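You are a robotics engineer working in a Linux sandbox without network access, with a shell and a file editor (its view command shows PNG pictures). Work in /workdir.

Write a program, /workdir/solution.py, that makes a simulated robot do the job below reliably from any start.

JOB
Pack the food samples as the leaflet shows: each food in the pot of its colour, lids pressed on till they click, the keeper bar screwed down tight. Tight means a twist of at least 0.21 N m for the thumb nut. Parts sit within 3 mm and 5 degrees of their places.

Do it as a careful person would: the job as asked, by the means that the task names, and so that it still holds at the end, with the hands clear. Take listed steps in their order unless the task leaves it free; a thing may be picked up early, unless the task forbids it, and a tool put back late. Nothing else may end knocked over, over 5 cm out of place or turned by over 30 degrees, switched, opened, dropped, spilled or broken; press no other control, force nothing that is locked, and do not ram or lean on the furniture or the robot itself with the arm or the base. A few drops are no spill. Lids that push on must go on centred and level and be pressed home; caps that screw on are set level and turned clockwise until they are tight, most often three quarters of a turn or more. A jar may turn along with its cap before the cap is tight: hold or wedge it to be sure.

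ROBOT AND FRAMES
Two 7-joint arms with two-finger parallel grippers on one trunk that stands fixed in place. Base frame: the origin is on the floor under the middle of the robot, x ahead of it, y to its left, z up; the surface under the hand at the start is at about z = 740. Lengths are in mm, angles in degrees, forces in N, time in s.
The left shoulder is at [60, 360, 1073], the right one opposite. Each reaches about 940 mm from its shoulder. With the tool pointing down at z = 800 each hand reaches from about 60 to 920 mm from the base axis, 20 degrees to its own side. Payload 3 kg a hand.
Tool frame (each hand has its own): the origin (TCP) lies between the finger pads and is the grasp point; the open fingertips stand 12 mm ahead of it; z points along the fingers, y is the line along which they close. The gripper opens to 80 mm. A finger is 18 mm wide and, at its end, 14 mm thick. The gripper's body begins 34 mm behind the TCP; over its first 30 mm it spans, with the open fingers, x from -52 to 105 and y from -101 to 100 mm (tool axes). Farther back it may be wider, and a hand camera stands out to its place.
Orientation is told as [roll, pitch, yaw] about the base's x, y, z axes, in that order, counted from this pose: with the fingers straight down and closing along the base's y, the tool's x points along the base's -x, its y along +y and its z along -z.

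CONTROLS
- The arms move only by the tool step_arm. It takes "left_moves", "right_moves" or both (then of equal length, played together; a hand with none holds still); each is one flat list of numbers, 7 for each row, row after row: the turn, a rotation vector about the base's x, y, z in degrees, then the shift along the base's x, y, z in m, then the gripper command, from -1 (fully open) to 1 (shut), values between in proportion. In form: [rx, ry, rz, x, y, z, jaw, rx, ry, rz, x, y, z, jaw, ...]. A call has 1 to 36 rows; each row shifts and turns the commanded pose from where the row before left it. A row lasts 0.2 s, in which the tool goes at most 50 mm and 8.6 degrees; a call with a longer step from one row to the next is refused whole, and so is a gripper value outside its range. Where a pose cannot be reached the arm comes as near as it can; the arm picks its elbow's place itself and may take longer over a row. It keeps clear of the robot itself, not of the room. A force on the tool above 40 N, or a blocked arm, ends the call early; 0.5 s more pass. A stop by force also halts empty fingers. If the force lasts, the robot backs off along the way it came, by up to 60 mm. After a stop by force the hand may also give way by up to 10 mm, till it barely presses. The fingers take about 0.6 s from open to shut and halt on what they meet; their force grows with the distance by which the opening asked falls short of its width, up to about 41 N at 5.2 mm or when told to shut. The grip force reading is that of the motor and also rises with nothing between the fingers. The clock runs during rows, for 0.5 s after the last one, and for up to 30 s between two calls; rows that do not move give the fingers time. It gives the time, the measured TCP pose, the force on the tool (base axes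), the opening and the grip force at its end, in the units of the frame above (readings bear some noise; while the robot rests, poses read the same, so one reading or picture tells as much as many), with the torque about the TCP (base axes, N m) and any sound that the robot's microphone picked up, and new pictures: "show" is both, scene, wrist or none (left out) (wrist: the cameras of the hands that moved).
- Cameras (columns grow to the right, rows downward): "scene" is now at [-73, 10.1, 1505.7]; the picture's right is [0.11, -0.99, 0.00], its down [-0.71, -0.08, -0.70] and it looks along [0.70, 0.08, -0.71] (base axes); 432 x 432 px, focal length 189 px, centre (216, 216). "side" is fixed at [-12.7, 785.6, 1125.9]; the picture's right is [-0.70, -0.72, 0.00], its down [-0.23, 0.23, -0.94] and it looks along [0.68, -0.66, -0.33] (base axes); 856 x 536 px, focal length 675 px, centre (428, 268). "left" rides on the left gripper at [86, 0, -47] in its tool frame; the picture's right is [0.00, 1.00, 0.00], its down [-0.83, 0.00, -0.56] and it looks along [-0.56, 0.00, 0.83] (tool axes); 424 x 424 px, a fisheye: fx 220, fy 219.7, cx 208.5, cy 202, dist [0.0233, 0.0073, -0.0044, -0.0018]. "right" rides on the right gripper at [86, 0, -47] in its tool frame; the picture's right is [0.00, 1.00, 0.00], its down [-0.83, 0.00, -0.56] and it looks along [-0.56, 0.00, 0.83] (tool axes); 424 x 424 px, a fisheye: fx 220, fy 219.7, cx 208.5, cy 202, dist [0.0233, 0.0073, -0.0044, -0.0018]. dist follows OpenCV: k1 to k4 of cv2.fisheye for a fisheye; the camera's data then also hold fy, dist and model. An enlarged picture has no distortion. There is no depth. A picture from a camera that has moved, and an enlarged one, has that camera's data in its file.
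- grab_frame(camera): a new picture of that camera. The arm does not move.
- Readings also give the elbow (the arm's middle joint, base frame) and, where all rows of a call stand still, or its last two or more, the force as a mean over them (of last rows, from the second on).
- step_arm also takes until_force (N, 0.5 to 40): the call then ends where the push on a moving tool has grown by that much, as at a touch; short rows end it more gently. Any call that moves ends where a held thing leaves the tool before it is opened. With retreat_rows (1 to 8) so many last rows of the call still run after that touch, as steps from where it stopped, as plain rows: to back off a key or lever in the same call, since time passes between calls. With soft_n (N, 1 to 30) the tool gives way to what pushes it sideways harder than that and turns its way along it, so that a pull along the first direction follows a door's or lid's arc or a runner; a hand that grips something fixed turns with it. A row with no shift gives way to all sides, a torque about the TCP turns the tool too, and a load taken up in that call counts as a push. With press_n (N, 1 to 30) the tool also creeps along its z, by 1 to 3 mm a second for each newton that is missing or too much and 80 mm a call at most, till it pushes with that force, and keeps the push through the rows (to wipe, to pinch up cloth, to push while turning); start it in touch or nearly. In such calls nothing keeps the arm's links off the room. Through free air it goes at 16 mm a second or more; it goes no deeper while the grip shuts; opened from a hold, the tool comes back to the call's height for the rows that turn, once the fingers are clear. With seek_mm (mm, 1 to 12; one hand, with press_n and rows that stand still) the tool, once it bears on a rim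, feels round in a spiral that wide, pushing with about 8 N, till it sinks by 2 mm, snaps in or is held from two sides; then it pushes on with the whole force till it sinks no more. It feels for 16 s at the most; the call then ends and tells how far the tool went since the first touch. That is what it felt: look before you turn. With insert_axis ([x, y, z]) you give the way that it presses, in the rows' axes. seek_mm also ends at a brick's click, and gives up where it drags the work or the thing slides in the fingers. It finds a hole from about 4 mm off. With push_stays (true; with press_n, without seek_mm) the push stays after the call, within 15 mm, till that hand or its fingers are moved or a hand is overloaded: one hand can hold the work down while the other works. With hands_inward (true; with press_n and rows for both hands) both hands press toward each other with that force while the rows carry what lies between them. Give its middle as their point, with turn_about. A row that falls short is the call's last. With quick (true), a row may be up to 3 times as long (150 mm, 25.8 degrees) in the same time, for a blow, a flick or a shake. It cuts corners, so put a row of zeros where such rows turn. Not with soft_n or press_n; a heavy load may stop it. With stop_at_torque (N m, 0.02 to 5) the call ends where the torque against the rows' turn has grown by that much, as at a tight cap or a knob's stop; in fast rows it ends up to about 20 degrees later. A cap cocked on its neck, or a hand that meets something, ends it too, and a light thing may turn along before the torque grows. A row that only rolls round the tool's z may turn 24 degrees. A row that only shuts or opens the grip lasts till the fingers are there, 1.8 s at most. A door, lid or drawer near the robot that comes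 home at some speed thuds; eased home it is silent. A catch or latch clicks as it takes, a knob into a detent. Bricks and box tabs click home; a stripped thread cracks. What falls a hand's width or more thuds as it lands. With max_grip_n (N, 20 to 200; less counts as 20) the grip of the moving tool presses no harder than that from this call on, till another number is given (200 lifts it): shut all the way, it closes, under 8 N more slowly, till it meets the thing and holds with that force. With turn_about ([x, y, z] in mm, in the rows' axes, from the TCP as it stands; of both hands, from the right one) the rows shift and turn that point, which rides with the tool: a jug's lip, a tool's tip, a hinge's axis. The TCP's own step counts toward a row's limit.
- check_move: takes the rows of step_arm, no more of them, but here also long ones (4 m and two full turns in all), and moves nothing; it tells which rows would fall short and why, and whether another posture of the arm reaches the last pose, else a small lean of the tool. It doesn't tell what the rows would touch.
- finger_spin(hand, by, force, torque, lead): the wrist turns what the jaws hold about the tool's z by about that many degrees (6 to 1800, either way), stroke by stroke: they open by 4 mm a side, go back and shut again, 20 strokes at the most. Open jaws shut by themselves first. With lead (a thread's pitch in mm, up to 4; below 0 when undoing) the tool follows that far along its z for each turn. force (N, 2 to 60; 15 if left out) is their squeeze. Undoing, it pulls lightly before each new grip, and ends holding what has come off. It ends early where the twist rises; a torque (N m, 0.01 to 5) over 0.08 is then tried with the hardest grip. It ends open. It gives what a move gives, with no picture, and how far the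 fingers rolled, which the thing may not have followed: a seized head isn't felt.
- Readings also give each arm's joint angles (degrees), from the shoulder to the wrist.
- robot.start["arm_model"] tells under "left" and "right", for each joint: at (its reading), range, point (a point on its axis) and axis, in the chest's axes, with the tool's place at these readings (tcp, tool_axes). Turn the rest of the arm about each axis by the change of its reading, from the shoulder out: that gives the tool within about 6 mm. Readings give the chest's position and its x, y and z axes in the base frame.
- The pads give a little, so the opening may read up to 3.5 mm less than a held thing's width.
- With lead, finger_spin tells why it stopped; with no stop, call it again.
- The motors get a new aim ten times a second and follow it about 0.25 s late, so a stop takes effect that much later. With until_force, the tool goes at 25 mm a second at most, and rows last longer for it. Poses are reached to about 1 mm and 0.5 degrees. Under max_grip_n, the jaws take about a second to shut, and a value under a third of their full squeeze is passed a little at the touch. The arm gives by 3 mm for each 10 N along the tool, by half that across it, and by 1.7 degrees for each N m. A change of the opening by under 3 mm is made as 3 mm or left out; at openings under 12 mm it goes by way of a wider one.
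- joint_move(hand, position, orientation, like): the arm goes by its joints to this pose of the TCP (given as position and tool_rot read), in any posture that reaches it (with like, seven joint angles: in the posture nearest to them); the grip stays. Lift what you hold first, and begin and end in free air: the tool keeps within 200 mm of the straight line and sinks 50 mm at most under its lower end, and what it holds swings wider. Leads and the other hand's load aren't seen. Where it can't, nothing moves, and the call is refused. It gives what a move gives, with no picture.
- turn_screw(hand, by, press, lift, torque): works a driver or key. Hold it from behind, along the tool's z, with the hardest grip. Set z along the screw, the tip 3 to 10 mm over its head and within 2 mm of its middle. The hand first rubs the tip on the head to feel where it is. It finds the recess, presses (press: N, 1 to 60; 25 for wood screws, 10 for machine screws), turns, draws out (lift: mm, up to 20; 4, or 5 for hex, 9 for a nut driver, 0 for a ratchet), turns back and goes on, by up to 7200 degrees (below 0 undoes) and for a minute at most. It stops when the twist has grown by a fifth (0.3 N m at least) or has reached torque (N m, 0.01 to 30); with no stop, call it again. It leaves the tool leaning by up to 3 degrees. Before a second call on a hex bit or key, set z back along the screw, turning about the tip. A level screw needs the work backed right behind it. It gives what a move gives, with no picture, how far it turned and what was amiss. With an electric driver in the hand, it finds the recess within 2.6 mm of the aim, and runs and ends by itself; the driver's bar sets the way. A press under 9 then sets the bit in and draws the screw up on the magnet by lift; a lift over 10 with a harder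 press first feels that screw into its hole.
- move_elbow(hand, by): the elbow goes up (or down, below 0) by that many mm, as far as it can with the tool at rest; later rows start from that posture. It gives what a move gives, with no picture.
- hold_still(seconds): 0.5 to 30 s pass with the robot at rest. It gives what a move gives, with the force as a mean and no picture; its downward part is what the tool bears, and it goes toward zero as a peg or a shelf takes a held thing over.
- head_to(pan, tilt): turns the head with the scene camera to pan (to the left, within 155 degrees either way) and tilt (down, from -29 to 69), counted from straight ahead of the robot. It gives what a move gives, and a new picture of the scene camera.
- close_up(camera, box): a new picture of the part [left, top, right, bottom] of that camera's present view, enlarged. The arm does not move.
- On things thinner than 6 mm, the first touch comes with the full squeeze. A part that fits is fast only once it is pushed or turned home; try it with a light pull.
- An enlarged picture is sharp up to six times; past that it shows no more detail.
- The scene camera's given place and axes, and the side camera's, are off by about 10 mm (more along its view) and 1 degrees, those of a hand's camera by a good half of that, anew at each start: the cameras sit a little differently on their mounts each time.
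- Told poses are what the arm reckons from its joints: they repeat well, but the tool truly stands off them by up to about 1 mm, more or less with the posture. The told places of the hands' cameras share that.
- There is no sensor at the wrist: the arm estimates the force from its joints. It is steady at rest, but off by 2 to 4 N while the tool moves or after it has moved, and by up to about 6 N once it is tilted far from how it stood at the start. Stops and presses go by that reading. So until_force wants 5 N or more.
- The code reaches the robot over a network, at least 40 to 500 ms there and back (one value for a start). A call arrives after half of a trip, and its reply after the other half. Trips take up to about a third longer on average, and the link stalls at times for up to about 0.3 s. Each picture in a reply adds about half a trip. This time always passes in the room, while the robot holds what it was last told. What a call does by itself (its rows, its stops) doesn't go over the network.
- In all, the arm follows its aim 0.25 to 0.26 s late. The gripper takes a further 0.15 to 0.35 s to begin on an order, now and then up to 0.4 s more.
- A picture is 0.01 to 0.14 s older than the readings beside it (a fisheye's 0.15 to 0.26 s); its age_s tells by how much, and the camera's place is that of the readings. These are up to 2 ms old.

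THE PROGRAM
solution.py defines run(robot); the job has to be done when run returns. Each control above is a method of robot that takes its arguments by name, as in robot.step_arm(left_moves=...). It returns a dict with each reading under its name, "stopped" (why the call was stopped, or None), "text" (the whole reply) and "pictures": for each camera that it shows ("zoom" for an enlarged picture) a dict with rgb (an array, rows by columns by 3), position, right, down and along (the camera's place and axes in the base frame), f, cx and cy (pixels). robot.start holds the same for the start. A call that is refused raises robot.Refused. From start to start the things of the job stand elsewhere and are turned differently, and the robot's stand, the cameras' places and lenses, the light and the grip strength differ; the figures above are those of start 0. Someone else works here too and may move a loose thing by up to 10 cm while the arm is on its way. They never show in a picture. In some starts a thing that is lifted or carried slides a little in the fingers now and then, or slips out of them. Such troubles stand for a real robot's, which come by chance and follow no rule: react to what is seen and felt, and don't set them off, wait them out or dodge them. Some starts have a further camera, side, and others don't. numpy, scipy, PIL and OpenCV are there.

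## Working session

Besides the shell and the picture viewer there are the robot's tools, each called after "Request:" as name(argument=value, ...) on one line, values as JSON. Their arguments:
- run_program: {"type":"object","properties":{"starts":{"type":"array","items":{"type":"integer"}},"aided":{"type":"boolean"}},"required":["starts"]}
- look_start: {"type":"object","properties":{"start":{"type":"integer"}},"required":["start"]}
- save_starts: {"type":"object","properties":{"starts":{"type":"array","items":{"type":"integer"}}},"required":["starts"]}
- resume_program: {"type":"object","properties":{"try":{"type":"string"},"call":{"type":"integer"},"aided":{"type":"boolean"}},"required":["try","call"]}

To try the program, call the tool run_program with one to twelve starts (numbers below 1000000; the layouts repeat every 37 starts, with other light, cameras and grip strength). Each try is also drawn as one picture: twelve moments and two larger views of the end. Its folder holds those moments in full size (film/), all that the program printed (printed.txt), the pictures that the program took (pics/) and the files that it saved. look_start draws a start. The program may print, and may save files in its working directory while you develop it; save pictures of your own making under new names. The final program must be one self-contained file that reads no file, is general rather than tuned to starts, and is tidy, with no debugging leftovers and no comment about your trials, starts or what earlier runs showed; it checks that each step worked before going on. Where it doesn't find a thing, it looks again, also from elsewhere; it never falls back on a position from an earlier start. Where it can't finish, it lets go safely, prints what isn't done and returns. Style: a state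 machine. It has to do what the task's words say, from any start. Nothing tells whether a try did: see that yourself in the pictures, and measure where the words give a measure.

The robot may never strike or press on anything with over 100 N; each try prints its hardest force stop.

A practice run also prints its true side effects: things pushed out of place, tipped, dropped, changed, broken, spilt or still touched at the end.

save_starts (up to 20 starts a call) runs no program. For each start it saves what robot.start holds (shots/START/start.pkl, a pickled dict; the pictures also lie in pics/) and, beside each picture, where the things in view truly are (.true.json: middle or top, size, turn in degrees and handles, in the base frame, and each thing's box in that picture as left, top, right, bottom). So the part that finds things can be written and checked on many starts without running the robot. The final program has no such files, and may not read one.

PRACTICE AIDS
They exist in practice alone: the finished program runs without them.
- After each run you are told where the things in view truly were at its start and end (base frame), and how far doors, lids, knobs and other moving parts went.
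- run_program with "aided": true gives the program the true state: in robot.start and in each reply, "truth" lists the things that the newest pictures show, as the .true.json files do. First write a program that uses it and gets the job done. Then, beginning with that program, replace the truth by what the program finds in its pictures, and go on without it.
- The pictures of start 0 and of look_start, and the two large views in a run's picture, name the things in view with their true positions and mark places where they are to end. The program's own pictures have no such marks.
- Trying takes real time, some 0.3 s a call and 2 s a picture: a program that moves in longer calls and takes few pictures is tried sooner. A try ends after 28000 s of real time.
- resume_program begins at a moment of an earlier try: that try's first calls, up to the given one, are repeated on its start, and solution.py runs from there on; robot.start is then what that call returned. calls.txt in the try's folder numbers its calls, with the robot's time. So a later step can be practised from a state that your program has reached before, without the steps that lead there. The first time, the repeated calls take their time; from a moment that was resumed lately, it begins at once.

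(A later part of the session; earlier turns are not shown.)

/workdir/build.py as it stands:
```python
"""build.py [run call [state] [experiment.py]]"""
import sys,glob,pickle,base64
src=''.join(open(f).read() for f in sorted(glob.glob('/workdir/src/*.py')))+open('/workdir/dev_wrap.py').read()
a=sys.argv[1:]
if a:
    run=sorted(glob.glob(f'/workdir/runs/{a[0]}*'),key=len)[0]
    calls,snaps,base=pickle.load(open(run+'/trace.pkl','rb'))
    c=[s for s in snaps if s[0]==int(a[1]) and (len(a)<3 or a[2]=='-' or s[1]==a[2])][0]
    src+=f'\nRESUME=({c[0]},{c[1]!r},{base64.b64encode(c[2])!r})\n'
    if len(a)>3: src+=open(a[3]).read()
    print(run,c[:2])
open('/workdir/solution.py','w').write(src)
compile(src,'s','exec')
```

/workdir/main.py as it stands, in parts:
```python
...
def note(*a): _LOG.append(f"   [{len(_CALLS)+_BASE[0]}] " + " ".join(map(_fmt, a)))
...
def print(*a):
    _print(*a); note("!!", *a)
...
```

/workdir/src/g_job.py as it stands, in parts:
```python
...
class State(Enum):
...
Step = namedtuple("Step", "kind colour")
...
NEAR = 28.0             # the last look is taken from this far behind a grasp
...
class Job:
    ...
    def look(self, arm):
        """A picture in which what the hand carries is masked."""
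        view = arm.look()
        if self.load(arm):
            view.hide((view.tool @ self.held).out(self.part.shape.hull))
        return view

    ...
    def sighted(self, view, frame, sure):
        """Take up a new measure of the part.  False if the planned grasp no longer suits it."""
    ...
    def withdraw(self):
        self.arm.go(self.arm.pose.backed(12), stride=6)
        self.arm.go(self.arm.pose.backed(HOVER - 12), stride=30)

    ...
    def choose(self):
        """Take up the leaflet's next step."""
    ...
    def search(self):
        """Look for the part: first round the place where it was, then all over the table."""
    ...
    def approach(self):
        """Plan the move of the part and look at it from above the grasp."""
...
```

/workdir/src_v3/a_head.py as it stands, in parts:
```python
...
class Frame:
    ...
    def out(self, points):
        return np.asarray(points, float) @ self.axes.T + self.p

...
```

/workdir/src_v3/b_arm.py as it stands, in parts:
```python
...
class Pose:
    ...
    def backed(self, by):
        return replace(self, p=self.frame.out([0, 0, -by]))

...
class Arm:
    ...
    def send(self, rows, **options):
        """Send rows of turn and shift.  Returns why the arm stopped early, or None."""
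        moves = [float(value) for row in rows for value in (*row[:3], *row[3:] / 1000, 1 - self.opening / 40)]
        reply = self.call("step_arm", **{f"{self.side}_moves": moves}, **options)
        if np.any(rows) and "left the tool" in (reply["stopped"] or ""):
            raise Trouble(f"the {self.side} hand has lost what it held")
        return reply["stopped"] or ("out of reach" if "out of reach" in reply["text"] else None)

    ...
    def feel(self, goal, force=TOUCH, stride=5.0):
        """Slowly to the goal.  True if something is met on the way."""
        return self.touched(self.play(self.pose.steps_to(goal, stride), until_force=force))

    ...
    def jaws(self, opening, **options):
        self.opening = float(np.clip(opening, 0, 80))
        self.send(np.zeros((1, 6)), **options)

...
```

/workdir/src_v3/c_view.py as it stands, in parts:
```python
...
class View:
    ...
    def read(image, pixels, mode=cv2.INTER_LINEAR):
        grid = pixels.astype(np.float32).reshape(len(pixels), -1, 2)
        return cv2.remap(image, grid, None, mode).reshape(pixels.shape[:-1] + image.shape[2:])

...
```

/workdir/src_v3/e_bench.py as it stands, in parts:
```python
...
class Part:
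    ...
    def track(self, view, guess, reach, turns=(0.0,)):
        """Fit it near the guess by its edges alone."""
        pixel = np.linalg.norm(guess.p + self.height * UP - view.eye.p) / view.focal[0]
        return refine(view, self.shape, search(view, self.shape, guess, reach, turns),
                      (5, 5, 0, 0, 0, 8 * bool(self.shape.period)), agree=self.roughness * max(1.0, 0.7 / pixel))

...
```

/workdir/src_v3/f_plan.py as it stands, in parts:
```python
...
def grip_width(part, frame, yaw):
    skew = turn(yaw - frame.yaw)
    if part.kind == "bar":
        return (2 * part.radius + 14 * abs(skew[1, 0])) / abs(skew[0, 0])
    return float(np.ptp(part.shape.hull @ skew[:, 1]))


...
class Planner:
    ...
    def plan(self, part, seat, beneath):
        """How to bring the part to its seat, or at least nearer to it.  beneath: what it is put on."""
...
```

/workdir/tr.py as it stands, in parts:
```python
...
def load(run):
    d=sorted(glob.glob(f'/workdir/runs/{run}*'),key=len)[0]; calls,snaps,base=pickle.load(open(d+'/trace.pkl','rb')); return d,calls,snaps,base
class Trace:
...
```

```bash
cd /workdir && grep -l "pinch" runs/0[0-3]*/log.txt | grep -v 034; for d in runs/02[6-9]* runs/030*; do echo == $d; head -c 1800 $d/log.txt; done; grep -n "food" src_v2/*.py | grep -i "grip\|jaws"; python3 t21.py | head -12
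```

```text
== runs/026_start5
   [60] << finger_spin the twist at the wrist rose to the torque asked for
   [60] !! 2162.00
   [134] !! 12: g29.1 0.16|0.11 0.10|0.06 0.07 =0.04 s0.0 
24: g28.8 0.06|0.39 0.37|0.16 0.16 =0.22 s0.5 
36: g28.6 0.17|0.68 0.65|0.18 0.18 =0.49 s1.1 
48: g29.1 0.18|0.31 0.28|0.10 0.10 =0.20 s0.5 
60: g29.1 0.10|0.61 0.58|0.12 0.13 =0.47 s1.1 
72: g28.6 0.17|0.50 0.50|0.16 0.15 =0.34 s0.5 
84: g29.4 0.14|0.24 0.19|0.16 0.15 =0.06 s0.0 
96: g28.8 0.14|0.61 0.55|0.07 0.07 =0.51 s0.8 
108: g29.1 0.08|0.31 0.29|0.01 0.02 =0.28 s0.5 
120: g29.4 0.02|0.60 0.62|0.18 0.18 =0.43 s1.1 
132: g28.6 0.21|0.54 0.52|0.11 0.11 =0.42 s1.0 
144: g29.4 0.12|0.14 0.11|0.06 0.06 =0.07 s0.0 
156: g28.8 0.05|0.58 0.56|0.08 0.07 =0.49 s1.1 
168: g29.1 0.08|0.30 0.34|0.06 0.06 =0.26 s0.6 
== runs/027_start5
   [59] !! 2040.00
   [84] << step_arm stopped in row 24 (left hand): the torque grew by the amount asked; the commanded pose is now the measured one
   [89] << step_arm stopped in row 8 (left hand): the torque grew by the amount asked; the commanded pose is now the measured one
   [94] << step_arm stopped in row 3 (left hand): the torque grew by the amount asked; the commanded pose is now the measured one
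   [99] << step_arm stopped in row 3 (left hand): the torque grew by the amount asked; the commanded pose is now the measured one
   [104] << step_arm stopped in row 3 (left hand): the torque grew by the amount asked; the commanded pose is now the measured one
   [109] << step_arm stopped in row 3 (left hand): the torque grew by the amount asked; the commanded pose is now the measured one
   [112] !! 2069: g28.6 0.05|0.19 0.17|0.17 0.18 =0.00 s0.0  
2099: g28.6 0.16|0.16 0.14|0.15 0.15 =0.00 s0.0  
2130: g28.6 0.14|0.20 0.20|0.23 0.23 =-0.03 s0.0  
2159: g28.6 0.23|0.21 0.21|0.21 0.20 =0.00 s0.0  
2182: g28.6 0.20|0.23 0.21|0.24 0.24 =-0.02 s0.0  stopped in row 24 (left hand): the torque grew by the amount asked; the commanded pose is 
2189: g28.6 0.23|0.21 0.20|0.20 0.19 =0.01 s0.0  stopped in row 8 (left hand): the torque grew by the amount asked; the commanded pose is n
2189: g28.6 0.19|-0.01 0.02|0.16 0.17 =-0.16 s-0.1  stopped in row 3 (left hand): the torque grew by the amount asked; the commanded pose is n
2190: g28.6 0.17|0.12 0.13|0.13 0.13 =-0.01 s-0.1  stopped in row 3 (left hand): the torque grew by the amount asked; the commanded pose is n
2190: g28.6 0.13|0.08 0.08|0.10 0.10 =-0.02 s-0.0  stopped in row 3 (left hand): the torque grew by the amount asked; the commanded pose is n
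2190: g28.6 0.11|0.09 0.08|0.11 0.11 =-0.03 s0.0  stopped in row 3 (left hand== runs/028_start16
   [236] plan watermelon right 1.22 <[ 498. -334.  766.] y27 l0> <[530. -19. 806.] y75 l0> None
   [238] score 1.00
   [238] sight watermelon [ 498.9  -334.29  744.  ] [0.44 0.18 0.  ] 27.36 True
   [240] sight watermelon [ 499.47 -333.73  744.  ] [0.58 0.56 0.  ] 27.56 True
   [274] !! watermelon 25.3: 24.7 0.1/0.1 | 24.3: 24.7 0.1/0.0 | 23.8: 23.9 1.0/0.6 | 23.3: 23.6 2.4/1.9 | 22.8: 23.2 3.2/3.0 | 22.3: 22.8 3.1/3.7 | 21.8: 22.8 3.8/3.9 | 21.3: 22.4 7.1/6.7 | 20.8: 22.4 7.5/8.0 | 22.3: 23.2 2.9/4.1 | 23.3: 23.6 1.8/1.5
   [279] !! 23.20 2.60
   [285] plan chayote left 2.05 <[ 519. -191.  766.] y-79 l0> <[552.  60. 806.] y-15 l0> None
   [288] score 1.00
   [288] sight chayote [ 518.29 -191.42  744.  ] [ 0.   -0.01  0.  ] 12.82 True
   [290] sight chayote [ 518.68 -191.71  744.  ] [ 0.4  -0.29  0.  ] 13.25 True
   [317] << step_arm stopped in row 1 (left hand): the held thing left the tool; the commanded pose is now the measured one
Traceback (most recent call last):
  File "solution.py", line 1738, in run
    globals().get("experiment", lambda j, s: j.run(s))(job, State[RESUME[1]])
    ~~~~~~~~~~~~~~~~~~~~~~~~~~~~~~~~~~~~~~~~~~~~~~~~~~^^^^^^^^^^^^^^^^^^^^^^^
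  File "solution.py", line 1755, in experiment
    a.jaws(w+5,max_grip_n=200 ); a.jaws(w+d); g,f=a.gap,a.reading('grasp_force'); a.send(np.zeros((10,6)))
                                 ~~~~~~^^^^^
  File "solution.py", line 263, in jaws
    self.send(np.zeros((1, 6)), **options)
    ~~~~~~~~~^^^^^^^^^^^^^^^^^^^^^^^^^^^^^
  File "solution.py", line 216, in send
    raise Trouble(f"the {self.side} hand has lost what it held")
<run_path>.Trouble: the left hand has lost what it held

== runs/029_start5
   [210] !! 
open 0.08 2101:0.09 2104:0.12 2106:0.14 2108:0.08 2110:0.04 2111:0.07 2114:0.06 2116:0.06 2118:0.05 2120:0.06 2122:0.05 2124:0.05 2125:0.07 2128:0.14 2130:0.17 2132:0.17 2134:0.14 2136:0.13 2137:0.16 2140:0.10 2142:0.08 2144:0.05 2146:0.04 2147:0.06 2149:0.13 2152:0.16 2154:0.17 2155:0.17 2158:0.14 2160:0.16 2162:0.13 2163:0.20 2165:0.20 2168:0.26 2169:0.36 =0.17
back open 0.19 2168:0.01 2166:0.06 2164:0.10 2162:0.15 2160:0.14 2158:0.20 2156:0.14 2154:0.22 2152:0.19 2150:0.11 2148:0.10 2146:0.12 2144:0.11 2142:0.12 2140:0.10 2138:0.04 2136:0.10 2134:0.05 2131:0.08 2130:0.07 2128:0.03 2126:0.06 =-0.02 
open 0.08 2128:0.11 2130:0.13 2132:0.15 2134:0.10 2135:0.12 2137:0.15 2140:0.21 2142:0.18 2144:0.14 2145:0.11 2147:0.13 2150:0.17 2152:0.14 2154:0.15 2156:0.11 2157:0.11 2160:0.20 2162:0.25 2164:0.21 2166:0.21 2168:0.23 2170:0.27 2171:0.34 2173:0.36 2175:0.27 2177:0.28 2179:0.33 2181:0.36 2183:0.23 2185:0.33 2187:0.36 2189:0.33 2191:0.31 2193:0.27 2195:0.33 2197:0.33 2199:0.31 2201:0.29 2203:0.37 2205:0.33 2207:0.20 2209:0.30 2211:0.29 2213:0.33 2215:0.36 2217:0.35 2219:0.34 2221:0.34 2223:0.39 2225:0.41 2227:0.26 2229:0.34 2231:0.22 2233:0.18 2235:0.24 2237:0.21 2239:0.19 2241:0.25 2243:0.31 2245:0.28 =0.23
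back open 0.05 2244:-0.02 2242:-0.22 2240:-0.22 2238:-0.18 2236:-0.16 2234:-0.10 2232:-0.03 2230:-0.03 2228:-0.07 2226:-0.10 2224:0.00 2222:0.00 2220:0.07 2218:0.12 2216:0.18 2214:0.17 2212:0.15 2210:0.15 2208:0.20 2206:0.17 2204:0.15 2202:0.15 =0.02
== runs/030_start17
   [600] << step_arm None heard: pop
   [601] << step_arm None heard: snap
   [605] << step_arm None heard: pop, pop, pop
   [606] << step_arm None heard: snap, snap, snap
   [619] << step_arm None heard: pop
   [620] << step_arm None heard: snap
   [623] << step_arm None heard: pop, pop
   [625] << step_arm None heard: snap, snap
   [630] << step_arm None heard: pop, pop
   [632] << step_arm None heard: snap, snap
   [634] << step_arm None heard: pop, pop
   [648] << step_arm None heard: snap, snap
   [676] !! open 0.26 2:0.36 5:0.31 7:0.46 9:0.44 12:0.40 14:0.43 17:0.63 P1 =0.32 S1 wait
 open 0.30 19:0.37 22:0.31 P3 25:0.37 S3 28:0.24 30:0.32 32:0.44 35:0.34 37:0.33 40:0.36 42:0.31 45:0.36 47:0.28 49:0.31 52:0.45 55:0.48 57:0.54 P1 60:0.45 S1 62:0.43 65:0.46 67:0.63 P2 69:0.79 =0.65 S2 wait
 open 0.13 72:0.54 74:0.43 77:0.55 P2 79:0.74 =0.54 S2 wait
 open 0.20 82:0.57 P2 85:0.40 87:0.58 89:0.37 92:0.40 94:0.45 97:0.25 100:0.18 102:0.18 104:0.35 107:0.59 109:0.57 112:0.69 =0.46 S2 wait
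 back open 0.23 111:0.15 109:0.29 107:0.08 105:0.07 103:0.07 101:-0.02 99:0.00 97:0.00 95:0.13 93:0.12 91:0.00 89:0.10 87:0.10 85:0.08 83:0.21 81:0.12 79:0.15 77:0.13 75:0.07 73:0.21 71:0.24 69:0.10 67:0.20 65:0.12 =-0.05 wait

src_v2/f_plan.py:6:GRIPS = {"pot": Grip(29.5, 16, 25), "food": Grip(9.5, 17, 20), "lid": Grip(2.5, 14, 200),
pot 64 gap [48.6 49.2 49.6] width [49.69 49.69 49.71] F [21.3  22.75 26.  ] creep [-0.4  0.   0. ]
carrot 10 gap [25.5  25.75 26.4 ] width [26.54 26.54 26.54] F [17.   17.75 19.8 ] creep [0. 0. 0.]
chicken 10 gap [27.2 27.5 28.1] width [29.46 29.46 29.46] F [16.9 18.1 19. ] creep [-0.3  0.   0.1]
rice 10 gap [26.3 26.9 27.2] width [29.92 29.92 31.87] F [16.5  17.95 18.7 ] creep [-0.8  0.   0. ]
watermelon 10 gap [18.6 20.6 21.9] width [23.3 23.3 23.3] F [15.3  17.15 19.4 ] creep [-2.6  -0.95  0.  ]
chayote 10 gap [20.7  21.15 22.1 ] width [23.4 23.4 23.4] F [16.7  17.95 20.3 ] creep [-0.5  0.   0. ]
corn 10 gap [28.9  29.35 30.1 ] width [30.33 30.33 30.33] F [16.8 17.4 20.8] creep [0. 0. 0.]
lid 62 gap [55.5 56.1 56.7] width [57.08 57.08 57.2 ] F [24.5 33.1 44.4] creep [-0.6  0.   0.2]
keeper bar 11 gap [53.6 53.8 54. ] width [54. 54. 54.] F [29.2 37.7 44. ] creep [-0.2  0.   0. ]
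thumb nut 4 gap [28.8 29.1 29.4] width [29.94 29.94 29.94] F [28.7  29.45 30.9 ] creep [0. 0. 0.]
down pot 62 [-0.8  -0.31 -0.05  0.3   1.49]
check pot 62 [0.08 0.26 0.74 1.4  3.6 ] [0.37 0.5  0.74 0.88 0.89] [0.47 0.62 0.76 0.88 0.89]
```

```bash
cd /workdir && python3 - <<'E'
from tr import *
T=Trace('034_start40')
for n in range(275,279):
    c=T.calls[n-1]; print(n,c[0],{k:(np.round(v[-7:],3) if 'moves' in k else v) for k,v in c[1].items()}); print('   ',c[2]['text'][:900].replace('\n',' | '))
E
```

```text
275 step_arm {'right_moves': array([ 0.09, -0.12,  0.25,  0.  ,  0.  , -0.  , -0.01]), 'until_force': 8.0}
    time: 486.4 | left_position: [379.1, 619.6, 1059.9] | left_tool_rot: [0.0, -0.2, 0.0] | left_wrist_force: [0.9, -1.3, 0.3] | left_torque: [-0.08, -0.07, -0.08] | left_finger_gap: 37.7 | left_grasp_force: 0.1 | left_joint angles: [-22.1, -24.0, -16.2, 144.3, -7.4, 58.9, -33.1] | left_elbow: [-1.0, 360.1, 1394.1] | right_position: [642.7, -280.0, 789.4] | right_tool_rot: [-0.1, -0.2, 34.0] | right_wrist_force: [0.2, 0.3, 1.1] | right_torque: [-0.14, 0.35, 0.18] | right_finger_gap: 40.0 | right_grasp_force: 0.0 | right_joint angles: [12.7, 33.2, -4.6, 118.0, 5.2, 28.8, -29.8] | right_elbow: [296.8, -313.2, 1291.9] | right joints allow a turn about the tool's z of: [180.0, -220.0] | chest position: [-0.3, -0.1, 1072.9] | chest axes: [[1.0, 0.0, 0.0001], [0.0, 1.0, 0.0], [-0.0001, 0.0, 1.0]] | head pan, tilt: [10.8, 40.9]
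276 step_arm {'right_moves': array([-0.02,  0.03,  0.1 , -0.  , -0.  , -0.01, -0.01]), 'until_force': 8.0}
    time: 488.0 | left_position: [379.2, 619.7, 1059.9] | left_tool_rot: [0.0, -0.2, 0.0] | left_wrist_force: [0.9, -1.2, 0.6] | left_torque: [-0.11, -0.11, -0.06] | left_finger_gap: 37.7 | left_grasp_force: 0.2 | left_joint angles: [-22.1, -24.0, -16.2, 144.3, -7.4, 58.9, -33.1] | left_elbow: [-1.0, 360.1, 1394.1] | right_position: [642.2, -279.9, 766.6] | right_tool_rot: [0.1, 0.2, 34.5] | right_wrist_force: [-0.3, -0.4, 0.4] | right_torque: [-0.14, 0.16, 0.09] | right_finger_gap: 40.0 | right_grasp_force: 0.0 | right_joint angles: [12.3, 36.4, -4.2, 116.8, 5.3, 27.2, -30.3] | right_elbow: [308.9, -312.0, 1279.0] | right joints allow a turn about the tool's z of: [180.0, -220.0] | chest position: [-0.2, -0.1, 1072.9] | chest axes: [[1.0, 0.0, 0.0], [0.0, 1.0, 0.0], [0.0, 0.0, 1.0]] | head pan, tilt: [10.8, 40.9]
277 step_arm {'right_moves': array([0.  , 0.  , 0.  , 0.  , 0.  , 0.  , 0.45]), 'max_grip_n': 20}
    time: 490.0 | left_position: [379.2, 619.7, 1059.9] | left_tool_rot: [0.0, -0.2, 0.0] | left_wrist_force: [0.8, -1.3, 0.6] | left_mean force: [0.84, -1.26, 0.59] | left_torque: [-0.1, -0.12, -0.05] | left_finger_gap: 37.7 | left_grasp_force: 0.1 | left_joint angles: [-22.1, -24.0, -16.2, 144.3, -7.4, 58.9, -33.1] | left_elbow: [-1.0, 360.1, 1394.1] | right_position: [642.1, -279.9, 766.4] | right_tool_rot: [0.1, 0.3, 34.9] | right_wrist_force: [0.5, 0.1, 0.4] | right_mean force: [0.12, 0.09, 0.36] | right_torque: [-0.07, 0.23, 0.1] | right_finger_gap: 18.4 | right_grasp_force: 16.4 | right_joint angles: [12.3, 36.4, -4.1, 116.8, 5.2, 27.2, -30.6] | right_elbow: [308.9, -312.0, 1279.0] | right joints allow a turn about the tool's z of: [180.0, -220.0] | chest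 position: [-0.2, -0.1, 1072.9] | chest axes: [[1.0, 0.0, 0.0], [0.0, 1.0, 0.0], [0.0, 0.0, 1.0]] | head pan, tilt: [10.8, 40.9] | stopped in row 1 (right hand): the held thing l
278 step_arm {'right_moves': array([0.  , 0.  , 0.  , 0.  , 0.  , 0.  , 0.45]), 'show': 'wrist'}
    time: 491.0 | left_position: [379.2, 619.7, 1059.9] | left_tool_rot: [0.0, -0.2, 0.0] | left_wrist_force: [0.9, -1.3, 0.5] | left_mean force: [0.82, -1.27, 0.55] | left_torque: [-0.1, -0.12, -0.05] | left_finger_gap: 37.7 | left_grasp_force: 0.0 | left_joint angles: [-22.1, -24.0, -16.2, 144.3, -7.4, 58.9, -33.1] | left_elbow: [-1.0, 360.1, 1394.1] | right_position: [642.1, -279.9, 766.4] | right_tool_rot: [0.1, 0.2, 34.9] | right_wrist_force: [0.5, 0.2, 0.3] | right_mean force: [0.43, 0.13, 0.23] | right_torque: [-0.09, 0.24, 0.1] | right_finger_gap: 22.1 | right_grasp_force: 0.2 | right_joint angles: [12.2, 36.4, -4.1, 116.8, 5.2, 27.2, -30.6] | right_elbow: [308.9, -312.0, 1279.0] | right joints allow a turn about the tool's z of: [180.0, -220.0] | chest position: [-0.2, -0.1, 1072.9] | chest axes: [[1.0, 0.0, 0.0], [0.0, 1.0, 0.0], [0.0, 0.0, 1.0]] | head pan, tilt: [10.8, 40.9]
```

```bash
cd /workdir && python3 - <<'E'
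from tr import *
import re
d,calls,snaps,base=load('028_start16')
for i,c in enumerate(calls):
    n=i+1+base
    if n<240: continue
    side='left' if 'left_moves' in c[1] else 'right'
    m=c[1].get(side+'_moves')
    if m is None: continue
    print(n,side[0],len(m)//7,'ask %.1f'%((1-m[-1])*40),c[1].get('max_grip_n',''),'gap',c[2][side+'_finger_gap'],'F',c[2][side+'_grasp_force'],'t',c[2]['time'],c[2]['stopped'] or '')
E
ls x*.py; tail -25 runs/028_start16/solution.py | cut -c1-200 | grep -v "^RESUME"
```

```text
240 r 2 ask 40.3  gap 40.7 F 0.1 t 439.9 
241 r 6 ask 40.3  gap 40.7 F 0.1 t 441.8 
242 r 1 ask 28.3 200 gap 28.9 F 0.0 t 443.0 
243 r 1 ask 25.3  gap 24.7 F 0.1 t 444.3 
244 r 10 ask 25.3  gap 24.7 F 0.1 t 446.9 
245 r 1 ask 28.3 200 gap 28.9 F 0.1 t 448.2 
246 r 1 ask 24.3  gap 24.7 F 0.1 t 449.2 
247 r 10 ask 24.3  gap 24.7 F 0.0 t 451.8 
248 r 1 ask 28.3 200 gap 28.9 F 0.1 t 453.1 
249 r 1 ask 23.8  gap 23.9 F 1.0 t 454.3 
250 r 10 ask 23.8  gap 23.9 F 0.6 t 456.9 
251 r 1 ask 28.3 200 gap 28.1 F 0.0 t 458.1 
252 r 1 ask 23.3  gap 23.6 F 2.4 t 459.1 
253 r 10 ask 23.3  gap 23.6 F 1.9 t 461.8 
254 r 1 ask 28.3 200 gap 28.5 F 0.2 t 463.0 
255 r 1 ask 22.8  gap 23.2 F 3.2 t 464.0 
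256 r 10 ask 22.8  gap 23.2 F 3.0 t 466.6 
257 r 1 ask 28.3 200 gap 28.1 F 0.0 t 467.6 
258 r 1 ask 22.3  gap 22.8 F 3.1 t 468.6 
259 r 10 ask 22.3  gap 22.8 F 3.7 t 471.2 
260 r 1 ask 28.3 200 gap 27.7 F 0.1 t 472.4 
261 r 1 ask 21.8  gap 22.8 F 3.8 t 473.4 
262 r 10 ask 21.8  gap 22.8 F 3.9 t 476.0 
263 r 1 ask 28.3 200 gap 27.7 F 0.0 t 477.2 
264 r 1 ask 21.3  gap 22.4 F 7.1 t 478.2 
265 r 10 ask 21.3  gap 22.4 F 6.7 t 480.8 
266 r 1 ask 28.3 200 gap 28.5 F 0.1 t 481.9 
267 r 1 ask 20.8  gap 22.4 F 7.5 t 483.1 
268 r 10 ask 20.8  gap 22.4 F 8.0 t 485.6 
269 r 1 ask 28.3 200 gap 28.1 F 0.1 t 486.7 
270 r 1 ask 22.3  gap 23.2 F 2.9 t 487.7 
271 r 10 ask 22.3  gap 23.2 F 4.1 t 490.3 
272 r 1 ask 28.3 200 gap 28.1 F 0.0 t 491.3 
273 r 1 ask 23.3  gap 23.6 F 1.8 t 492.3 
274 r 10 ask 23.3  gap 23.6 F 1.5 t 494.9 
275 r 1 ask 28.3  gap 28.5 F 0.1 t 496.1 
276 r 1 ask 22.3  gap 23.2 F 3.3 t 497.3 
277 r 3 ask 22.3  gap 23.2 F 2.9 t 498.5 
278 r 2 ask 22.3  gap 23.2 F 3.1 t 499.5 
280 r 2 ask 22.3  gap 23.2 F 2.9 t 511.1 
281 r 2 ask 22.3  gap 23.2 F 2.6 t 512.2 
282 r 2 ask 22.3  gap 23.2 F 2.8 t 513.2 
283 r 1 ask 35.3  gap 35.0 F 0.1 t 514.4 
284 r 3 ask 35.3  gap 35.0 F 0.0 t 515.6 
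285 r 4 ask 35.3  gap 35.0 F 0.0 t 517.0 
286 r 10 ask 35.3  gap 35.0 F 0.1 t 521.4 
287 l 22 ask 40.4  gap 40.3 F 0.0 t 526.5 
288 l 2 ask 40.4  gap 40.3 F 0.1 t 527.5 
289 l 15 ask 40.4  gap 40.3 F 0.2 t 531.6 
290 l 2 ask 40.4  gap 40.3 F 0.0 t 532.6 
291 l 6 ask 40.4  gap 40.3 F 0.1 t 534.5 
292 l 1 ask 28.4 200 gap 28.1 F 0.1 t 535.7 
293 l 1 ask 25.4  gap 25.1 F 0.1 t 537.0 
294 l 10 ask 25.4  gap 25.1 F 0.0 t 539.7 
295 l 1 ask 28.4 200 gap 28.1 F 0.1 t 541.0 
296 l 1 ask 24.4  gap 23.9 F 0.0 t 542.3 
297 l 10 ask 24.4  gap 23.9 F 0.1 t 544.9 
298 l 1 ask 28.4 200 gap 28.1 F 0.1 t 546.1 
299 l 1 ask 23.9  gap 23.9 F 0.0 t 547.3 
300 l 10 ask 23.9  gap 23.9 F 0.1 t 549.9 
301 l 1 ask 28.4 200 gap 28.1 F 0.1 t 551.1 
302 l 1 ask 23.4  gap 23.2 F 0.1 t 552.3 
303 l 10 ask 23.4  gap 23.2 F 0.1 t 554.9 
304 l 1 ask 28.4 200 gap 28.1 F 0.0 t 555.9 
305 l 1 ask 22.9  gap 23.2 F 0.1 t 557.1 
306 l 10 ask 22.9  gap 23.2 F 0.1 t 559.8 
307 l 1 ask 28.4 200 gap 28.1 F 0.0 t 561.0 
308 l 1 ask 22.4  gap 22.4 F 2.0 t 562.0 
309 l 10 ask 22.4  gap 22.4 F 2.0 t 564.6 
310 l 1 ask 28.4 200 gap 28.5 F 0.0 t 565.8 
311 l 1 ask 21.9  gap 22.4 F 3.4 t 567.0 
312 l 10 ask 21.9  gap 22.4 F 3.6 t 569.6 
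313 l 1 ask 28.4 200 gap 28.5 F 0.2 t 570.6 
314 l 1 ask 21.4  gap 22.4 F 4.2 t 571.8 
315 l 10 ask 21.4  gap 22.4 F 4.4 t 574.4 
316 l 1 ask 28.4 200 gap 28.1 F 0.1 t 575.4 
317 l 1 ask 20.9  gap 20.5 F 1.1 t 577.4 stopped in row 1 (left hand): the held thing left the tool; the commanded pose is now the measured one
x1.py
x2.py
x3.py
x4.py
x5.py
x6.py
    try:
        if RESUME:
            _BASE[0] = RESUME[0]; job = restore(base64.b64decode(RESUME[2]), robot)
            globals().get("experiment", lambda j, s: j.run(s))(job, State[RESUME[1]])
        else: Job(robot).run()
    except Exception:
        _print(traceback.format_exc()[-700:]); _LOG.append(traceback.format_exc())
    finally:
        open("log.txt", "w").write("\n".join(_LOG) + "\n")
        pickle.dump((_CALLS, _SNAP, _BASE[0]), open("trace.pkl", "wb"))

def experiment(j,s):
    for colour in ('red','green','yellow'):
        j.todo=[Step('food',colour)]; j.choose()
        while j.approach() is not State.GRASP: pass
        a=j.arm; part=j.part
        a.feel(j.plan.pick.backed(NEAR)); v=a.look(); fit=part.track(v,part.frame,4); j.sighted(v,fit.frame,True)
        a.feel(j.plan.pick); w=grip_width(part,part.frame,j.plan.pick.yaw); out=[]
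        for d in (2,1,0.5,0,-0.5,-1,-1.5,-2,-2.5,-1,0):
            a.jaws(w+5,max_grip_n=200 ); a.jaws(w+d); g,f=a.gap,a.reading('grasp_force'); a.send(np.zeros((10,6)))
            out.append('%.1f: %.1f %.1f/%.1f'%(w+d,a.gap,f,a.reading('grasp_force')))
        print(part.name,' | '.join(out))
        a.jaws(w+5); a.jaws(w-1); a.go(a.pose.raised(12),stride=6); a.go(a.pose.raised(40)); a.call('hold_still',seconds=10); print(a.gap,a.reading('grasp_force'))
        v=a.look(); a.go(j.plan.pick.raised(10)); a.feel(j.plan.pick); a.jaws(w+12); j.withdraw()
```

```bash
cd /workdir && cat > t22.py <<'E'
from tr import *
import re,sys
for s in sys.argv[1:]:
    d,calls,snaps,base=load('034_start'+s)
    L=open(d+'/log.txt').read().splitlines()
    name=None; first=None
    for l in L:
        m=re.search(r'\] plan (\w+) .*?(left|right) ',l)
        if m: name,side=m.groups(); first=None
        m=re.search(r'\[(\d+)\] pinch',l)
        if m and first is None: first=int(m.group(1))
        m=re.search(r'\[(\d+)\] gripped',l)
        if m and first:
            last=int(m.group(1)); out=[]
            for n in range(last,last+6):
                c=calls[n-1]; mv=c[1].get(side+'_moves')
                if mv is None: continue
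                out.append('%4.1f/%4.1f'%(c[2][side+'_finger_gap'],c[2][side+'_grasp_force']))
            c=calls[last-1]
            print(s,side[0],'%-10s'%name,'n=%d'%((last-first)//2+1),'ask %.1f'%((1-c[1][side+'_moves'][-1])*40),'dt %.1f'%(c[2]['time']-calls[last-2][2]['time']),' '.join(out))
            first=None
E
python3 t22.py 61 72 40 38 47 39 45 48 49 50 55
```

```text
61 l carrot     n=1 ask 25.3 dt 1.6 26.5/ 6.2 26.5/ 5.8 26.5/ 6.1 26.5/ 5.8 26.5/ 6.0 26.5/ 6.4
61 r chicken    n=1 ask 28.3 dt 1.9 25.4/27.9 28.9/ 0.4 28.5/ 0.0 28.5/ 0.0 28.5/ 0.0 28.5/ 0.1
61 r chicken    n=1 ask 23.6 dt 1.6 24.6/ 3.3 24.6/ 2.6 24.6/ 3.5 24.6/ 2.9 24.6/ 3.2 24.6/ 3.4
61 l chicken    n=2 ask 22.6 dt 1.4 23.4/ 7.8 23.4/ 8.2 23.4/ 8.1 23.4/ 7.7 23.4/ 7.7 23.4/ 7.9
61 r rice       n=2 ask 27.7 dt 1.4 28.1/ 5.6 28.1/ 5.8 28.1/ 6.0 28.1/ 6.0 28.1/ 6.2 28.1/ 5.8
61 l rice       n=2 ask 27.7 dt 1.2 28.5/ 3.6 28.5/ 3.4 28.5/ 3.4 28.5/ 3.8 28.5/ 4.0 28.5/ 4.3
61 r watermelon n=1 ask 22.1 dt 1.7 21.4/34.8 21.8/ 0.0 21.8/ 0.0 21.8/ 0.0 21.8/ 0.0 21.8/ 0.0
61 r watermelon n=4 ask 19.1 dt 1.3 16.0/28.8 23.8/ 0.0 23.8/ 0.0 23.8/ 0.1 41.0/ 0.1 41.0/ 0.0
61 r watermelon n=1 ask 22.1 dt 1.6 23.0/ 4.9 23.0/ 4.9 23.0/ 4.9 23.0/ 5.0 23.0/ 4.9 23.0/ 4.5
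61 r chayote    n=1 ask 22.2 dt 1.6 23.0/ 4.3 23.0/ 4.5 23.0/ 4.2 23.0/ 4.3 23.0/ 4.2 23.0/ 3.7
61 r corn       n=1 ask 29.1 dt 1.4 30.4/ 5.0 30.4/ 4.9 30.4/ 4.7 30.4/ 5.2 30.4/ 5.4 30.4/ 5.5
72 l carrot     n=1 ask 25.3 dt 2.5 25.9/13.3 25.4/34.7 25.4/34.1 25.4/34.3 25.4/34.5 25.4/34.2
72 r chicken    n=1 ask 28.3 dt 1.6 29.1/ 3.8 29.1/ 3.5 29.1/ 3.3 29.1/ 4.1 29.1/ 3.6 29.1/ 3.5
72 l rice       n=4 ask 27.7 dt 1.4 26.5/28.2 24.4/21.9 28.1/ 0.1 28.1/ 0.1 28.1/ 0.0 28.1/ 0.0
72 r rice       n=1 ask 28.7 dt 1.6 27.7/29.2 25.3/22.1 28.6/ 0.1 28.6/ 0.1 28.6/ 0.1 28.6/ 0.1
72 r rice       n=4 ask 25.7 dt 1.8 23.3/25.0 31.4/ 0.1 31.4/ 0.1 31.4/ 0.0 47.3/ 0.0 47.3/ 0.0
72 r rice       n=1 ask 23.4 dt 2.2 24.8/ 5.4 24.8/ 5.3 24.8/ 5.3 24.8/ 5.5 24.8/ 4.4 24.8/ 5.4
72 l rice       n=1 ask 23.4 dt 1.7 24.9/ 5.0 24.9/ 5.0 24.9/ 4.8 24.9/ 5.3 24.9/ 5.4 24.9/ 5.0
72 r watermelon n=1 ask 22.1 dt 1.4 23.1/ 3.6 23.1/ 4.5 23.1/ 4.2 23.1/ 3.7 23.1/ 3.9 23.1/ 4.1
72 r chayote    n=1 ask 22.2 dt 2.3 22.7/13.0 21.7/ 0.0 21.7/ 0.0 21.7/ 0.0 21.7/ 0.0 21.7/ 0.0
72 r chayote    n=3 ask 20.2 dt 1.6 18.8/29.5 18.6/28.7 18.6/29.2 18.6/28.7 18.6/29.2 18.6/28.2
72 r corn       n=1 ask 29.1 dt 1.9 29.9/ 4.3 29.9/ 4.1 29.9/ 5.0 29.9/ 4.6 29.9/ 4.2 29.9/ 4.7
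40 l carrot     n=1 ask 25.3 dt 2.4 25.3/26.1 25.3/25.7 25.3/25.7 25.3/26.4 25.3/26.1 25.3/25.3
40 l chicken    n=2 ask 22.6 dt 1.0 23.9/ 4.3 23.9/ 4.6 23.9/ 5.0 23.9/ 5.0 23.9/ 4.1 23.9/ 4.4
40 l rice       n=1 ask 29.5 dt 1.4 29.0/ 4.7 28.8/ 4.8 28.8/ 5.0 28.8/ 4.6 28.8/ 4.8 28.8/ 4.8
40 r watermelon n=1 ask 22.1 dt 2.0 18.4/16.4 22.1/ 0.2 22.1/ 0.1 22.1/ 0.0 22.1/ 0.1 22.1/ 0.1
40 r watermelon n=5 ask 18.1 dt 1.0 19.3/ 3.3 19.3/ 3.5 19.3/ 3.4 19.3/ 3.4 19.3/ 3.4 19.3/ 3.7
40 r chayote    n=2 ask 21.2 dt 1.1 23.0/ 4.4 23.0/ 5.6 23.0/ 4.5 23.0/ 4.4 23.0/ 4.3 23.0/ 4.3
40 l corn       n=1 ask 29.1 dt 1.4 29.7/ 2.9 29.7/ 2.8 29.7/ 2.2 29.7/ 2.4 29.7/ 2.1 29.7/ 2.3
38 r carrot     n=1 ask 25.3 dt 1.5 26.4/ 3.1 26.4/ 3.1 26.4/ 3.7 26.4/ 3.4 26.4/ 3.4 26.4/ 3.5
38 r chicken    n=1 ask 28.3 dt 1.8 26.7/27.6 26.7/27.9 26.7/27.1 26.7/27.7 27.0/27.3 27.0/28.4
38 l chicken    n=1 ask 28.3 dt 1.6 28.7/11.6 27.8/ 0.1 29.3/ 4.3 29.3/ 4.3 29.3/ 4.5 29.3/ 4.4
38 r rice       n=2 ask 27.7 dt 1.0 28.7/ 3.0 28.7/ 3.4 28.7/ 3.2 28.7/ 3.4 28.7/ 3.2 28.7/ 3.2
38 l rice       n=1 ask 28.7 dt 2.0 28.1/ 5.1 28.1/ 5.7 28.1/ 5.4 28.1/ 6.0 28.1/ 5.9 28.1/ 5.2
38 r watermelon n=1 ask 22.1 dt 1.4 22.0/24.2 18.3/20.2 22.0/ 0.1 22.0/ 0.0 22.0/ 0.0 22.0/ 0.1
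38 r watermelon n=3 ask 20.1 dt 1.5 19.4/ 5.9 19.4/ 6.0 19.4/ 5.8 19.4/ 6.2 19.4/ 6.3 19.4/ 6.3
38 r chayote    n=1 ask 22.2 dt 1.5 22.9/12.9 20.9/28.0 20.9/28.0 20.9/27.4 20.9/28.0 20.9/28.3
38 l corn       n=1 ask 29.1 dt 1.4 30.2/ 4.0 30.2/ 3.8 30.2/ 3.7 30.2/ 4.0 30.2/ 3.9
47 l carrot     n=2 ask 24.3 dt 1.8 26.0/ 7.0 26.0/ 7.4 26.0/ 6.9 26.0/ 7.5 26.0/ 7.4 26.0/ 7.9
47 r chicken    n=1 ask 28.3 dt 1.6 29.0/ 5.1 28.8/ 4.3 28.8/ 5.2 28.8/ 5.1 28.8/ 3.9 28.8/ 4.9
47 r rice       n=1 ask 28.7 dt 2.4 29.1/ 3.1 29.1/ 2.9 29.1/ 2.9 29.1/ 3.5 29.1/ 3.1 29.1/ 3.5
47 l watermelon n=1 ask 22.1 dt 2.3 23.0/ 4.8 23.0/ 5.1 23.0/ 5.0 23.0/ 4.7 23.0/ 4.6 23.0/ 4.7
47 l chayote    n=1 ask 22.2 dt 1.6 23.1/ 6.2 23.0/ 6.2 23.0/ 6.3 23.0/ 6.1 23.0/ 5.6 23.0/ 6.0
47 r corn       n=1 ask 29.1 dt 2.3 30.1/ 2.9 30.1/ 2.9 30.1/ 3.1 30.1/ 2.5 30.1/ 3.1 30.1/ 3.2
39 r carrot     n=1 ask 25.3 dt 1.5 26.4/13.8 26.5/ 7.8 26.5/ 7.8 26.5/ 7.8 26.5/ 7.8 26.5/ 7.9
39 r chicken    n=1 ask 28.3 dt 1.5 29.5/ 7.8 29.5/ 7.7 29.5/ 7.6 29.5/ 7.7 29.5/ 7.2 29.5/ 7.7
39 l rice       n=1 ask 28.7 dt 1.6 28.1/ 5.4 28.1/ 5.7 28.1/ 5.3 28.1/ 5.5 28.1/ 5.2 28.1/ 5.8
39 r watermelon n=1 ask 22.1 dt 2.0 17.9/20.1 22.4/ 0.0 22.4/ 0.0 22.4/ 0.1 22.4/ 0.1 22.4/ 0.1
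39 r watermelon n=4 ask 19.1 dt 1.2 19.9/ 3.6 19.9/ 2.9 19.9/ 3.4 19.9/ 3.3 19.9/ 2.9 19.9/ 3.0
39 l chayote    n=2 ask 21.2 dt 1.2 22.1/ 4.8 22.1/ 4.8 22.1/ 5.4 22.1/ 4.7 22.1/ 5.5 22.1/ 4.8
39 r corn       n=1 ask 29.1 dt 1.3 30.0/ 4.0 30.0/ 3.7 30.0/ 4.0 30.0/ 3.5 30.0/ 3.4 30.0/ 3.9
45 l carrot     n=2 ask 24.3 dt 1.3 26.2/ 5.4 26.2/ 5.5 26.2/ 5.8 26.2/ 5.8 26.2/ 5.7 26.2/ 5.5
45 r chicken    n=1 ask 28.3 dt 1.7 29.3/ 3.2 29.3/ 3.0 29.3/ 3.2 29.3/ 3.1 29.3/ 3.2 29.3/ 2.9
45 r rice       n=2 ask 27.7 dt 1.6 26.7/25.0 27.5/ 0.8 27.5/ 1.0 27.5/ 0.5 27.5/ 0.4 27.5/ 1.2
45 r watermelon n=1 ask 22.1 dt 2.3 19.0/19.4 21.8/ 0.0 21.8/ 0.2 21.8/ 0.1 21.8/ 0.2 21.8/ 0.2
45 r watermelon n=5 ask 18.1 dt 1.2 19.2/ 3.3 19.2/ 3.5 19.2/ 3.8 19.2/ 3.6 19.2/ 3.7 19.2/ 3.6
45 r chayote    n=1 ask 22.2 dt 1.7 22.1/ 6.2 22.1/ 5.9 22.1/ 6.1 22.1/ 6.2 22.1/ 6.5 22.1/ 6.0
45 r corn       n=1 ask 29.1 dt 1.5 30.6/ 4.5 30.6/ 4.1 30.6/ 3.9 30.6/ 4.5 30.6/ 4.2 30.6/ 4.4
48 l carrot     n=2 ask 24.3 dt 1.1 26.0/ 5.7 26.0/ 5.0 26.0/ 5.4 26.0/ 5.0 26.0/ 5.9 26.0/ 5.4
48 r chicken    n=1 ask 28.3 dt 1.4 29.8/ 4.9 29.8/ 4.8 29.8/ 5.0 29.8/ 4.7 29.8/ 4.9 29.8/ 5.2
48 l rice       n=1 ask 28.7 dt 1.8 28.2/ 6.2 28.2/ 5.7 28.2/ 5.7 28.2/ 5.4 28.2/ 5.7 28.2/ 5.6
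48 r watermelon n=1 ask 22.1 dt 1.6 23.0/ 3.6 23.0/ 3.9 23.0/ 4.3 23.0/ 4.8 23.0/ 4.1 23.0/ 4.2
48 l chayote    n=2 ask 21.2 dt 1.2 22.2/ 3.8 22.2/ 4.4 22.2/ 4.0 22.2/ 3.8 22.2/ 4.8 22.2/ 4.1
48 r corn       n=2 ask 28.1 dt 1.0 29.5/ 5.1 29.5/ 5.5 29.5/ 5.4 29.5/ 5.4 29.5/ 5.4 29.5/ 5.5
49 l carrot     n=1 ask 25.3 dt 2.3 26.4/ 3.9 26.4/ 2.9 26.4/ 2.9 26.4/ 3.3 26.4/ 3.5 26.4/ 3.0
49 r chicken    n=1 ask 28.3 dt 1.7 29.0/ 5.7 29.0/ 5.8 29.0/ 5.9 29.0/ 6.1 29.0/ 5.6 29.0/ 5.5
49 l rice       n=3 ask 26.7 dt 1.4 28.1/ 7.5 28.1/ 7.9 28.1/ 7.3 28.1/ 8.1 28.1/ 8.0 28.1/ 7.1
49 r watermelon n=2 ask 21.1 dt 1.1 22.3/ 7.5 22.3/ 7.6 22.3/ 7.5 22.3/ 7.8 22.3/ 7.9 22.3/ 7.5
49 r chayote    n=1 ask 22.2 dt 1.5 22.8/10.0 23.3/ 3.8 23.3/ 3.5 23.3/ 2.9 23.3/ 3.6 23.3/ 3.2
49 r corn       n=1 ask 29.1 dt 1.5 29.8/10.8 30.0/ 3.4 30.0/ 3.1 30.0/ 3.4 30.0/ 3.6 30.0/ 3.5
50 l carrot     n=1 ask 25.3 dt 2.4 26.8/ 6.8 26.8/ 6.1 26.8/ 6.0 26.8/ 5.7 26.8/ 5.6 26.8/ 6.0
50 r chicken    n=1 ask 28.3 dt 1.4 29.5/ 4.4 29.5/ 4.1 29.5/ 5.0 29.5/ 4.3 29.5/ 4.4 29.5/ 4.0
50 l rice       n=4 ask 27.3 dt 1.1 27.5/ 9.2 25.5/23.8 27.5/ 0.1 27.5/ 0.0 27.5/ 0.2
50 l rice       n=1 ask 28.7 dt 1.7 28.0/ 4.7 28.0/ 4.8 28.0/ 4.7 28.0/ 4.9 28.0/ 4.8 28.0/ 5.2
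50 r watermelon n=1 ask 22.1 dt 2.0 18.5/17.1 22.0/ 0.1 22.0/ 0.1 22.0/ 0.0 22.0/ 0.0 22.0/ 0.0
50 r watermelon n=4 ask 19.1 dt 1.0 19.0/ 5.5 19.0/ 5.8 19.0/ 5.6 19.0/ 5.4 19.0/ 5.8 19.0/ 5.1
50 l chayote    n=1 ask 22.2 dt 1.3 22.0/ 6.9 22.0/ 6.1 22.0/ 6.0 22.0/ 6.0 22.0/ 6.0 22.0/ 6.3
50 l corn       n=1 ask 29.1 dt 1.5 30.5/ 5.0 30.5/ 3.9 30.5/ 4.8 30.5/ 4.9 30.5/ 4.6 30.5/ 4.9
55 l carrot     n=1 ask 25.3 dt 2.0 26.6/ 7.4 26.6/ 7.3 26.6/ 7.2 26.6/ 6.9 26.6/ 7.5 26.6/ 7.4
55 r chicken    n=1 ask 28.3 dt 1.7 29.0/ 5.4 29.0/ 4.7 29.0/ 5.1 29.0/ 5.4 29.0/ 5.4 29.0/ 4.9
55 l rice       n=1 ask 23.4 dt 1.7 26.9/15.0 26.9/15.4 26.9/15.3 26.6/14.3 26.6/14.2 26.6/14.5
55 l watermelon n=1 ask 22.1 dt 1.5 22.8/ 9.9 20.3/19.6 19.9/19.8 19.9/19.6 19.9/19.6 19.9/19.8
55 r chayote    n=1 ask 22.2 dt 1.9 23.1/ 5.8 23.1/ 6.4 23.1/ 6.2 23.1/ 5.3 23.1/ 5.9 23.1/ 5.9
55 r corn       n=1 ask 29.1 dt 1.4 30.1/ 6.8 30.4/ 5.2 30.4/ 5.6 30.4/ 5.1 30.4/ 5.5 30.4/ 5.0
```

```bash
cd /workdir && grep -n "CHOOSE ('food'" runs/034_start49/log.txt && cat > x7.py <<'E'

def experiment(j,s):
    for colour,ds,reps in (('yellow',(0,0.6,1.2,1.8,2.4),5),('red',(0,0.5),8),('green',(0.5,1.0,1.5),4)):
        j.todo=[Step('food',colour)]; j.choose()
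        while j.approach() is not State.GRASP: pass
        a=j.arm; part=j.part
        a.feel(j.plan.pick.backed(NEAR)); v=a.look(); fit=part.track(v,part.frame,4); j.sighted(v,fit.frame,True)
        a.feel(j.plan.pick); w=grip_width(part,part.frame,j.plan.pick.yaw)
        for d in ds:
            for M in (200,20):
                out=[]
                for r in range(reps):
                    a.jaws(w+4.5,max_grip_n=M); a.jaws(w-d); f=a.squeeze; a.send(np.zeros((4,6)))
                    out.append('%.1f %.1f/%.1f'%(a.gap,f,a.squeeze))
                note('X',part.name,'%.1f'%(w-d),M,' | '.join(out))
        a.jaws(w+12); j.withdraw()
E
python3 build.py 034_start49 $(grep "CHOOSE ('food', 'orange')" runs/034_start49/log.txt | head -1 | sed 's/\[\([0-9]*\)\].*/\1/') CHOOSE x7.py
```

```text
150:[195] CHOOSE ('food', 'orange') t=388
168:[212] CHOOSE ('food', 'brown') t=420
186:[232] CHOOSE ('food', 'white') t=459
207:[256] CHOOSE ('food', 'red') t=506
226:[278] CHOOSE ('food', 'green') t=547
244:[297] CHOOSE ('food', 'yellow') t=579
/workdir/runs/034_start49 (195, 'CHOOSE')
```

Request:
resume_program(try="runs/034_start49", call=195)

```text
start 49: the program ran to its end; ended at 886 s after 343 calls; force stops 0; side effects: none; picture: runs/035_start49/film.png
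truly, at the start (base frame, mm): sample carrier middle [682.0, 58.0, 782.0], turned -89.0 degrees; white sample pot middle [815.0, 307.0, 762.0], turned 96.0 degrees; rice ball middle [518.0, -289.0, 756.0], turned -80.0 degrees; brown sample pot middle [729.0, 260.0, 762.0], turned 162.0 degrees; chicken bite middle [593.0, -222.0, 755.0], turned -66.0 degrees; orange sample pot middle [937.0, 364.0, 762.0], turned -88.0 degrees; carrot round middle [528.0, -146.0, 755.0], turned -94.0 degrees; yellow sample pot middle [830.0, 165.0, 762.0], turned 70.0 degrees; small corn round middle [523.0, -217.0, 754.0], turned -87.0 degrees; green sample pot middle [623.0, 431.0, 762.0], turned -53.0 degrees; chayote cube middle [598.0, -151.0, 755.0], turned -73.0 degrees; red sample pot middle [728.0, 361.0, 762.0], turned 92.0 degrees; watermelon cube middle [588.0, -294.0, 755.0], turned -59.0 degrees; keeper bar middle [748.0, -221.0, 757.0], turned -74.0 degrees; pot lid middle [519.0, 317.0, 747.0], turned 34.0 degrees; pot lid middle [772.0, 479.0, 747.0], turned -140.0 degrees
truly, at the end (base frame, mm): sample carrier middle [682.0, 58.0, 782.0], turned -89.0 degrees; white sample pot middle [727.0, 140.0, 769.0], turned 128.0 degrees; rice ball middle [518.0, -289.0, 756.0], turned -80.0 degrees; brown sample pot middle [728.0, 60.0, 769.0], turned 159.0 degrees; chicken bite middle [593.0, -222.0, 755.0], turned -66.0 degrees; orange sample pot middle [730.0, -23.0, 769.0], turned -71.0 degrees; carrot round middle [528.0, -146.0, 755.0], turned -94.0 degrees; yellow sample pot middle [634.0, 138.0, 769.0], turned 67.0 degrees; small corn round middle [523.0, -217.0, 754.0], turned -88.0 degrees; green sample pot middle [637.0, 57.0, 769.0], turned 148.0 degrees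; chayote cube middle [597.0, -150.0, 755.0], turned -77.0 degrees; red sample pot middle [639.0, -26.0, 769.0], turned 94.0 degrees; watermelon cube middle [588.0, -295.0, 755.0], turned -57.0 degrees; keeper bar middle [748.0, -221.0, 757.0], turned -74.0 degrees; pot lid middle [519.0, 317.0, 747.0], turned 34.0 degrees; pot lid middle [772.0, 479.0, 747.0], turned -140.0 degrees
```

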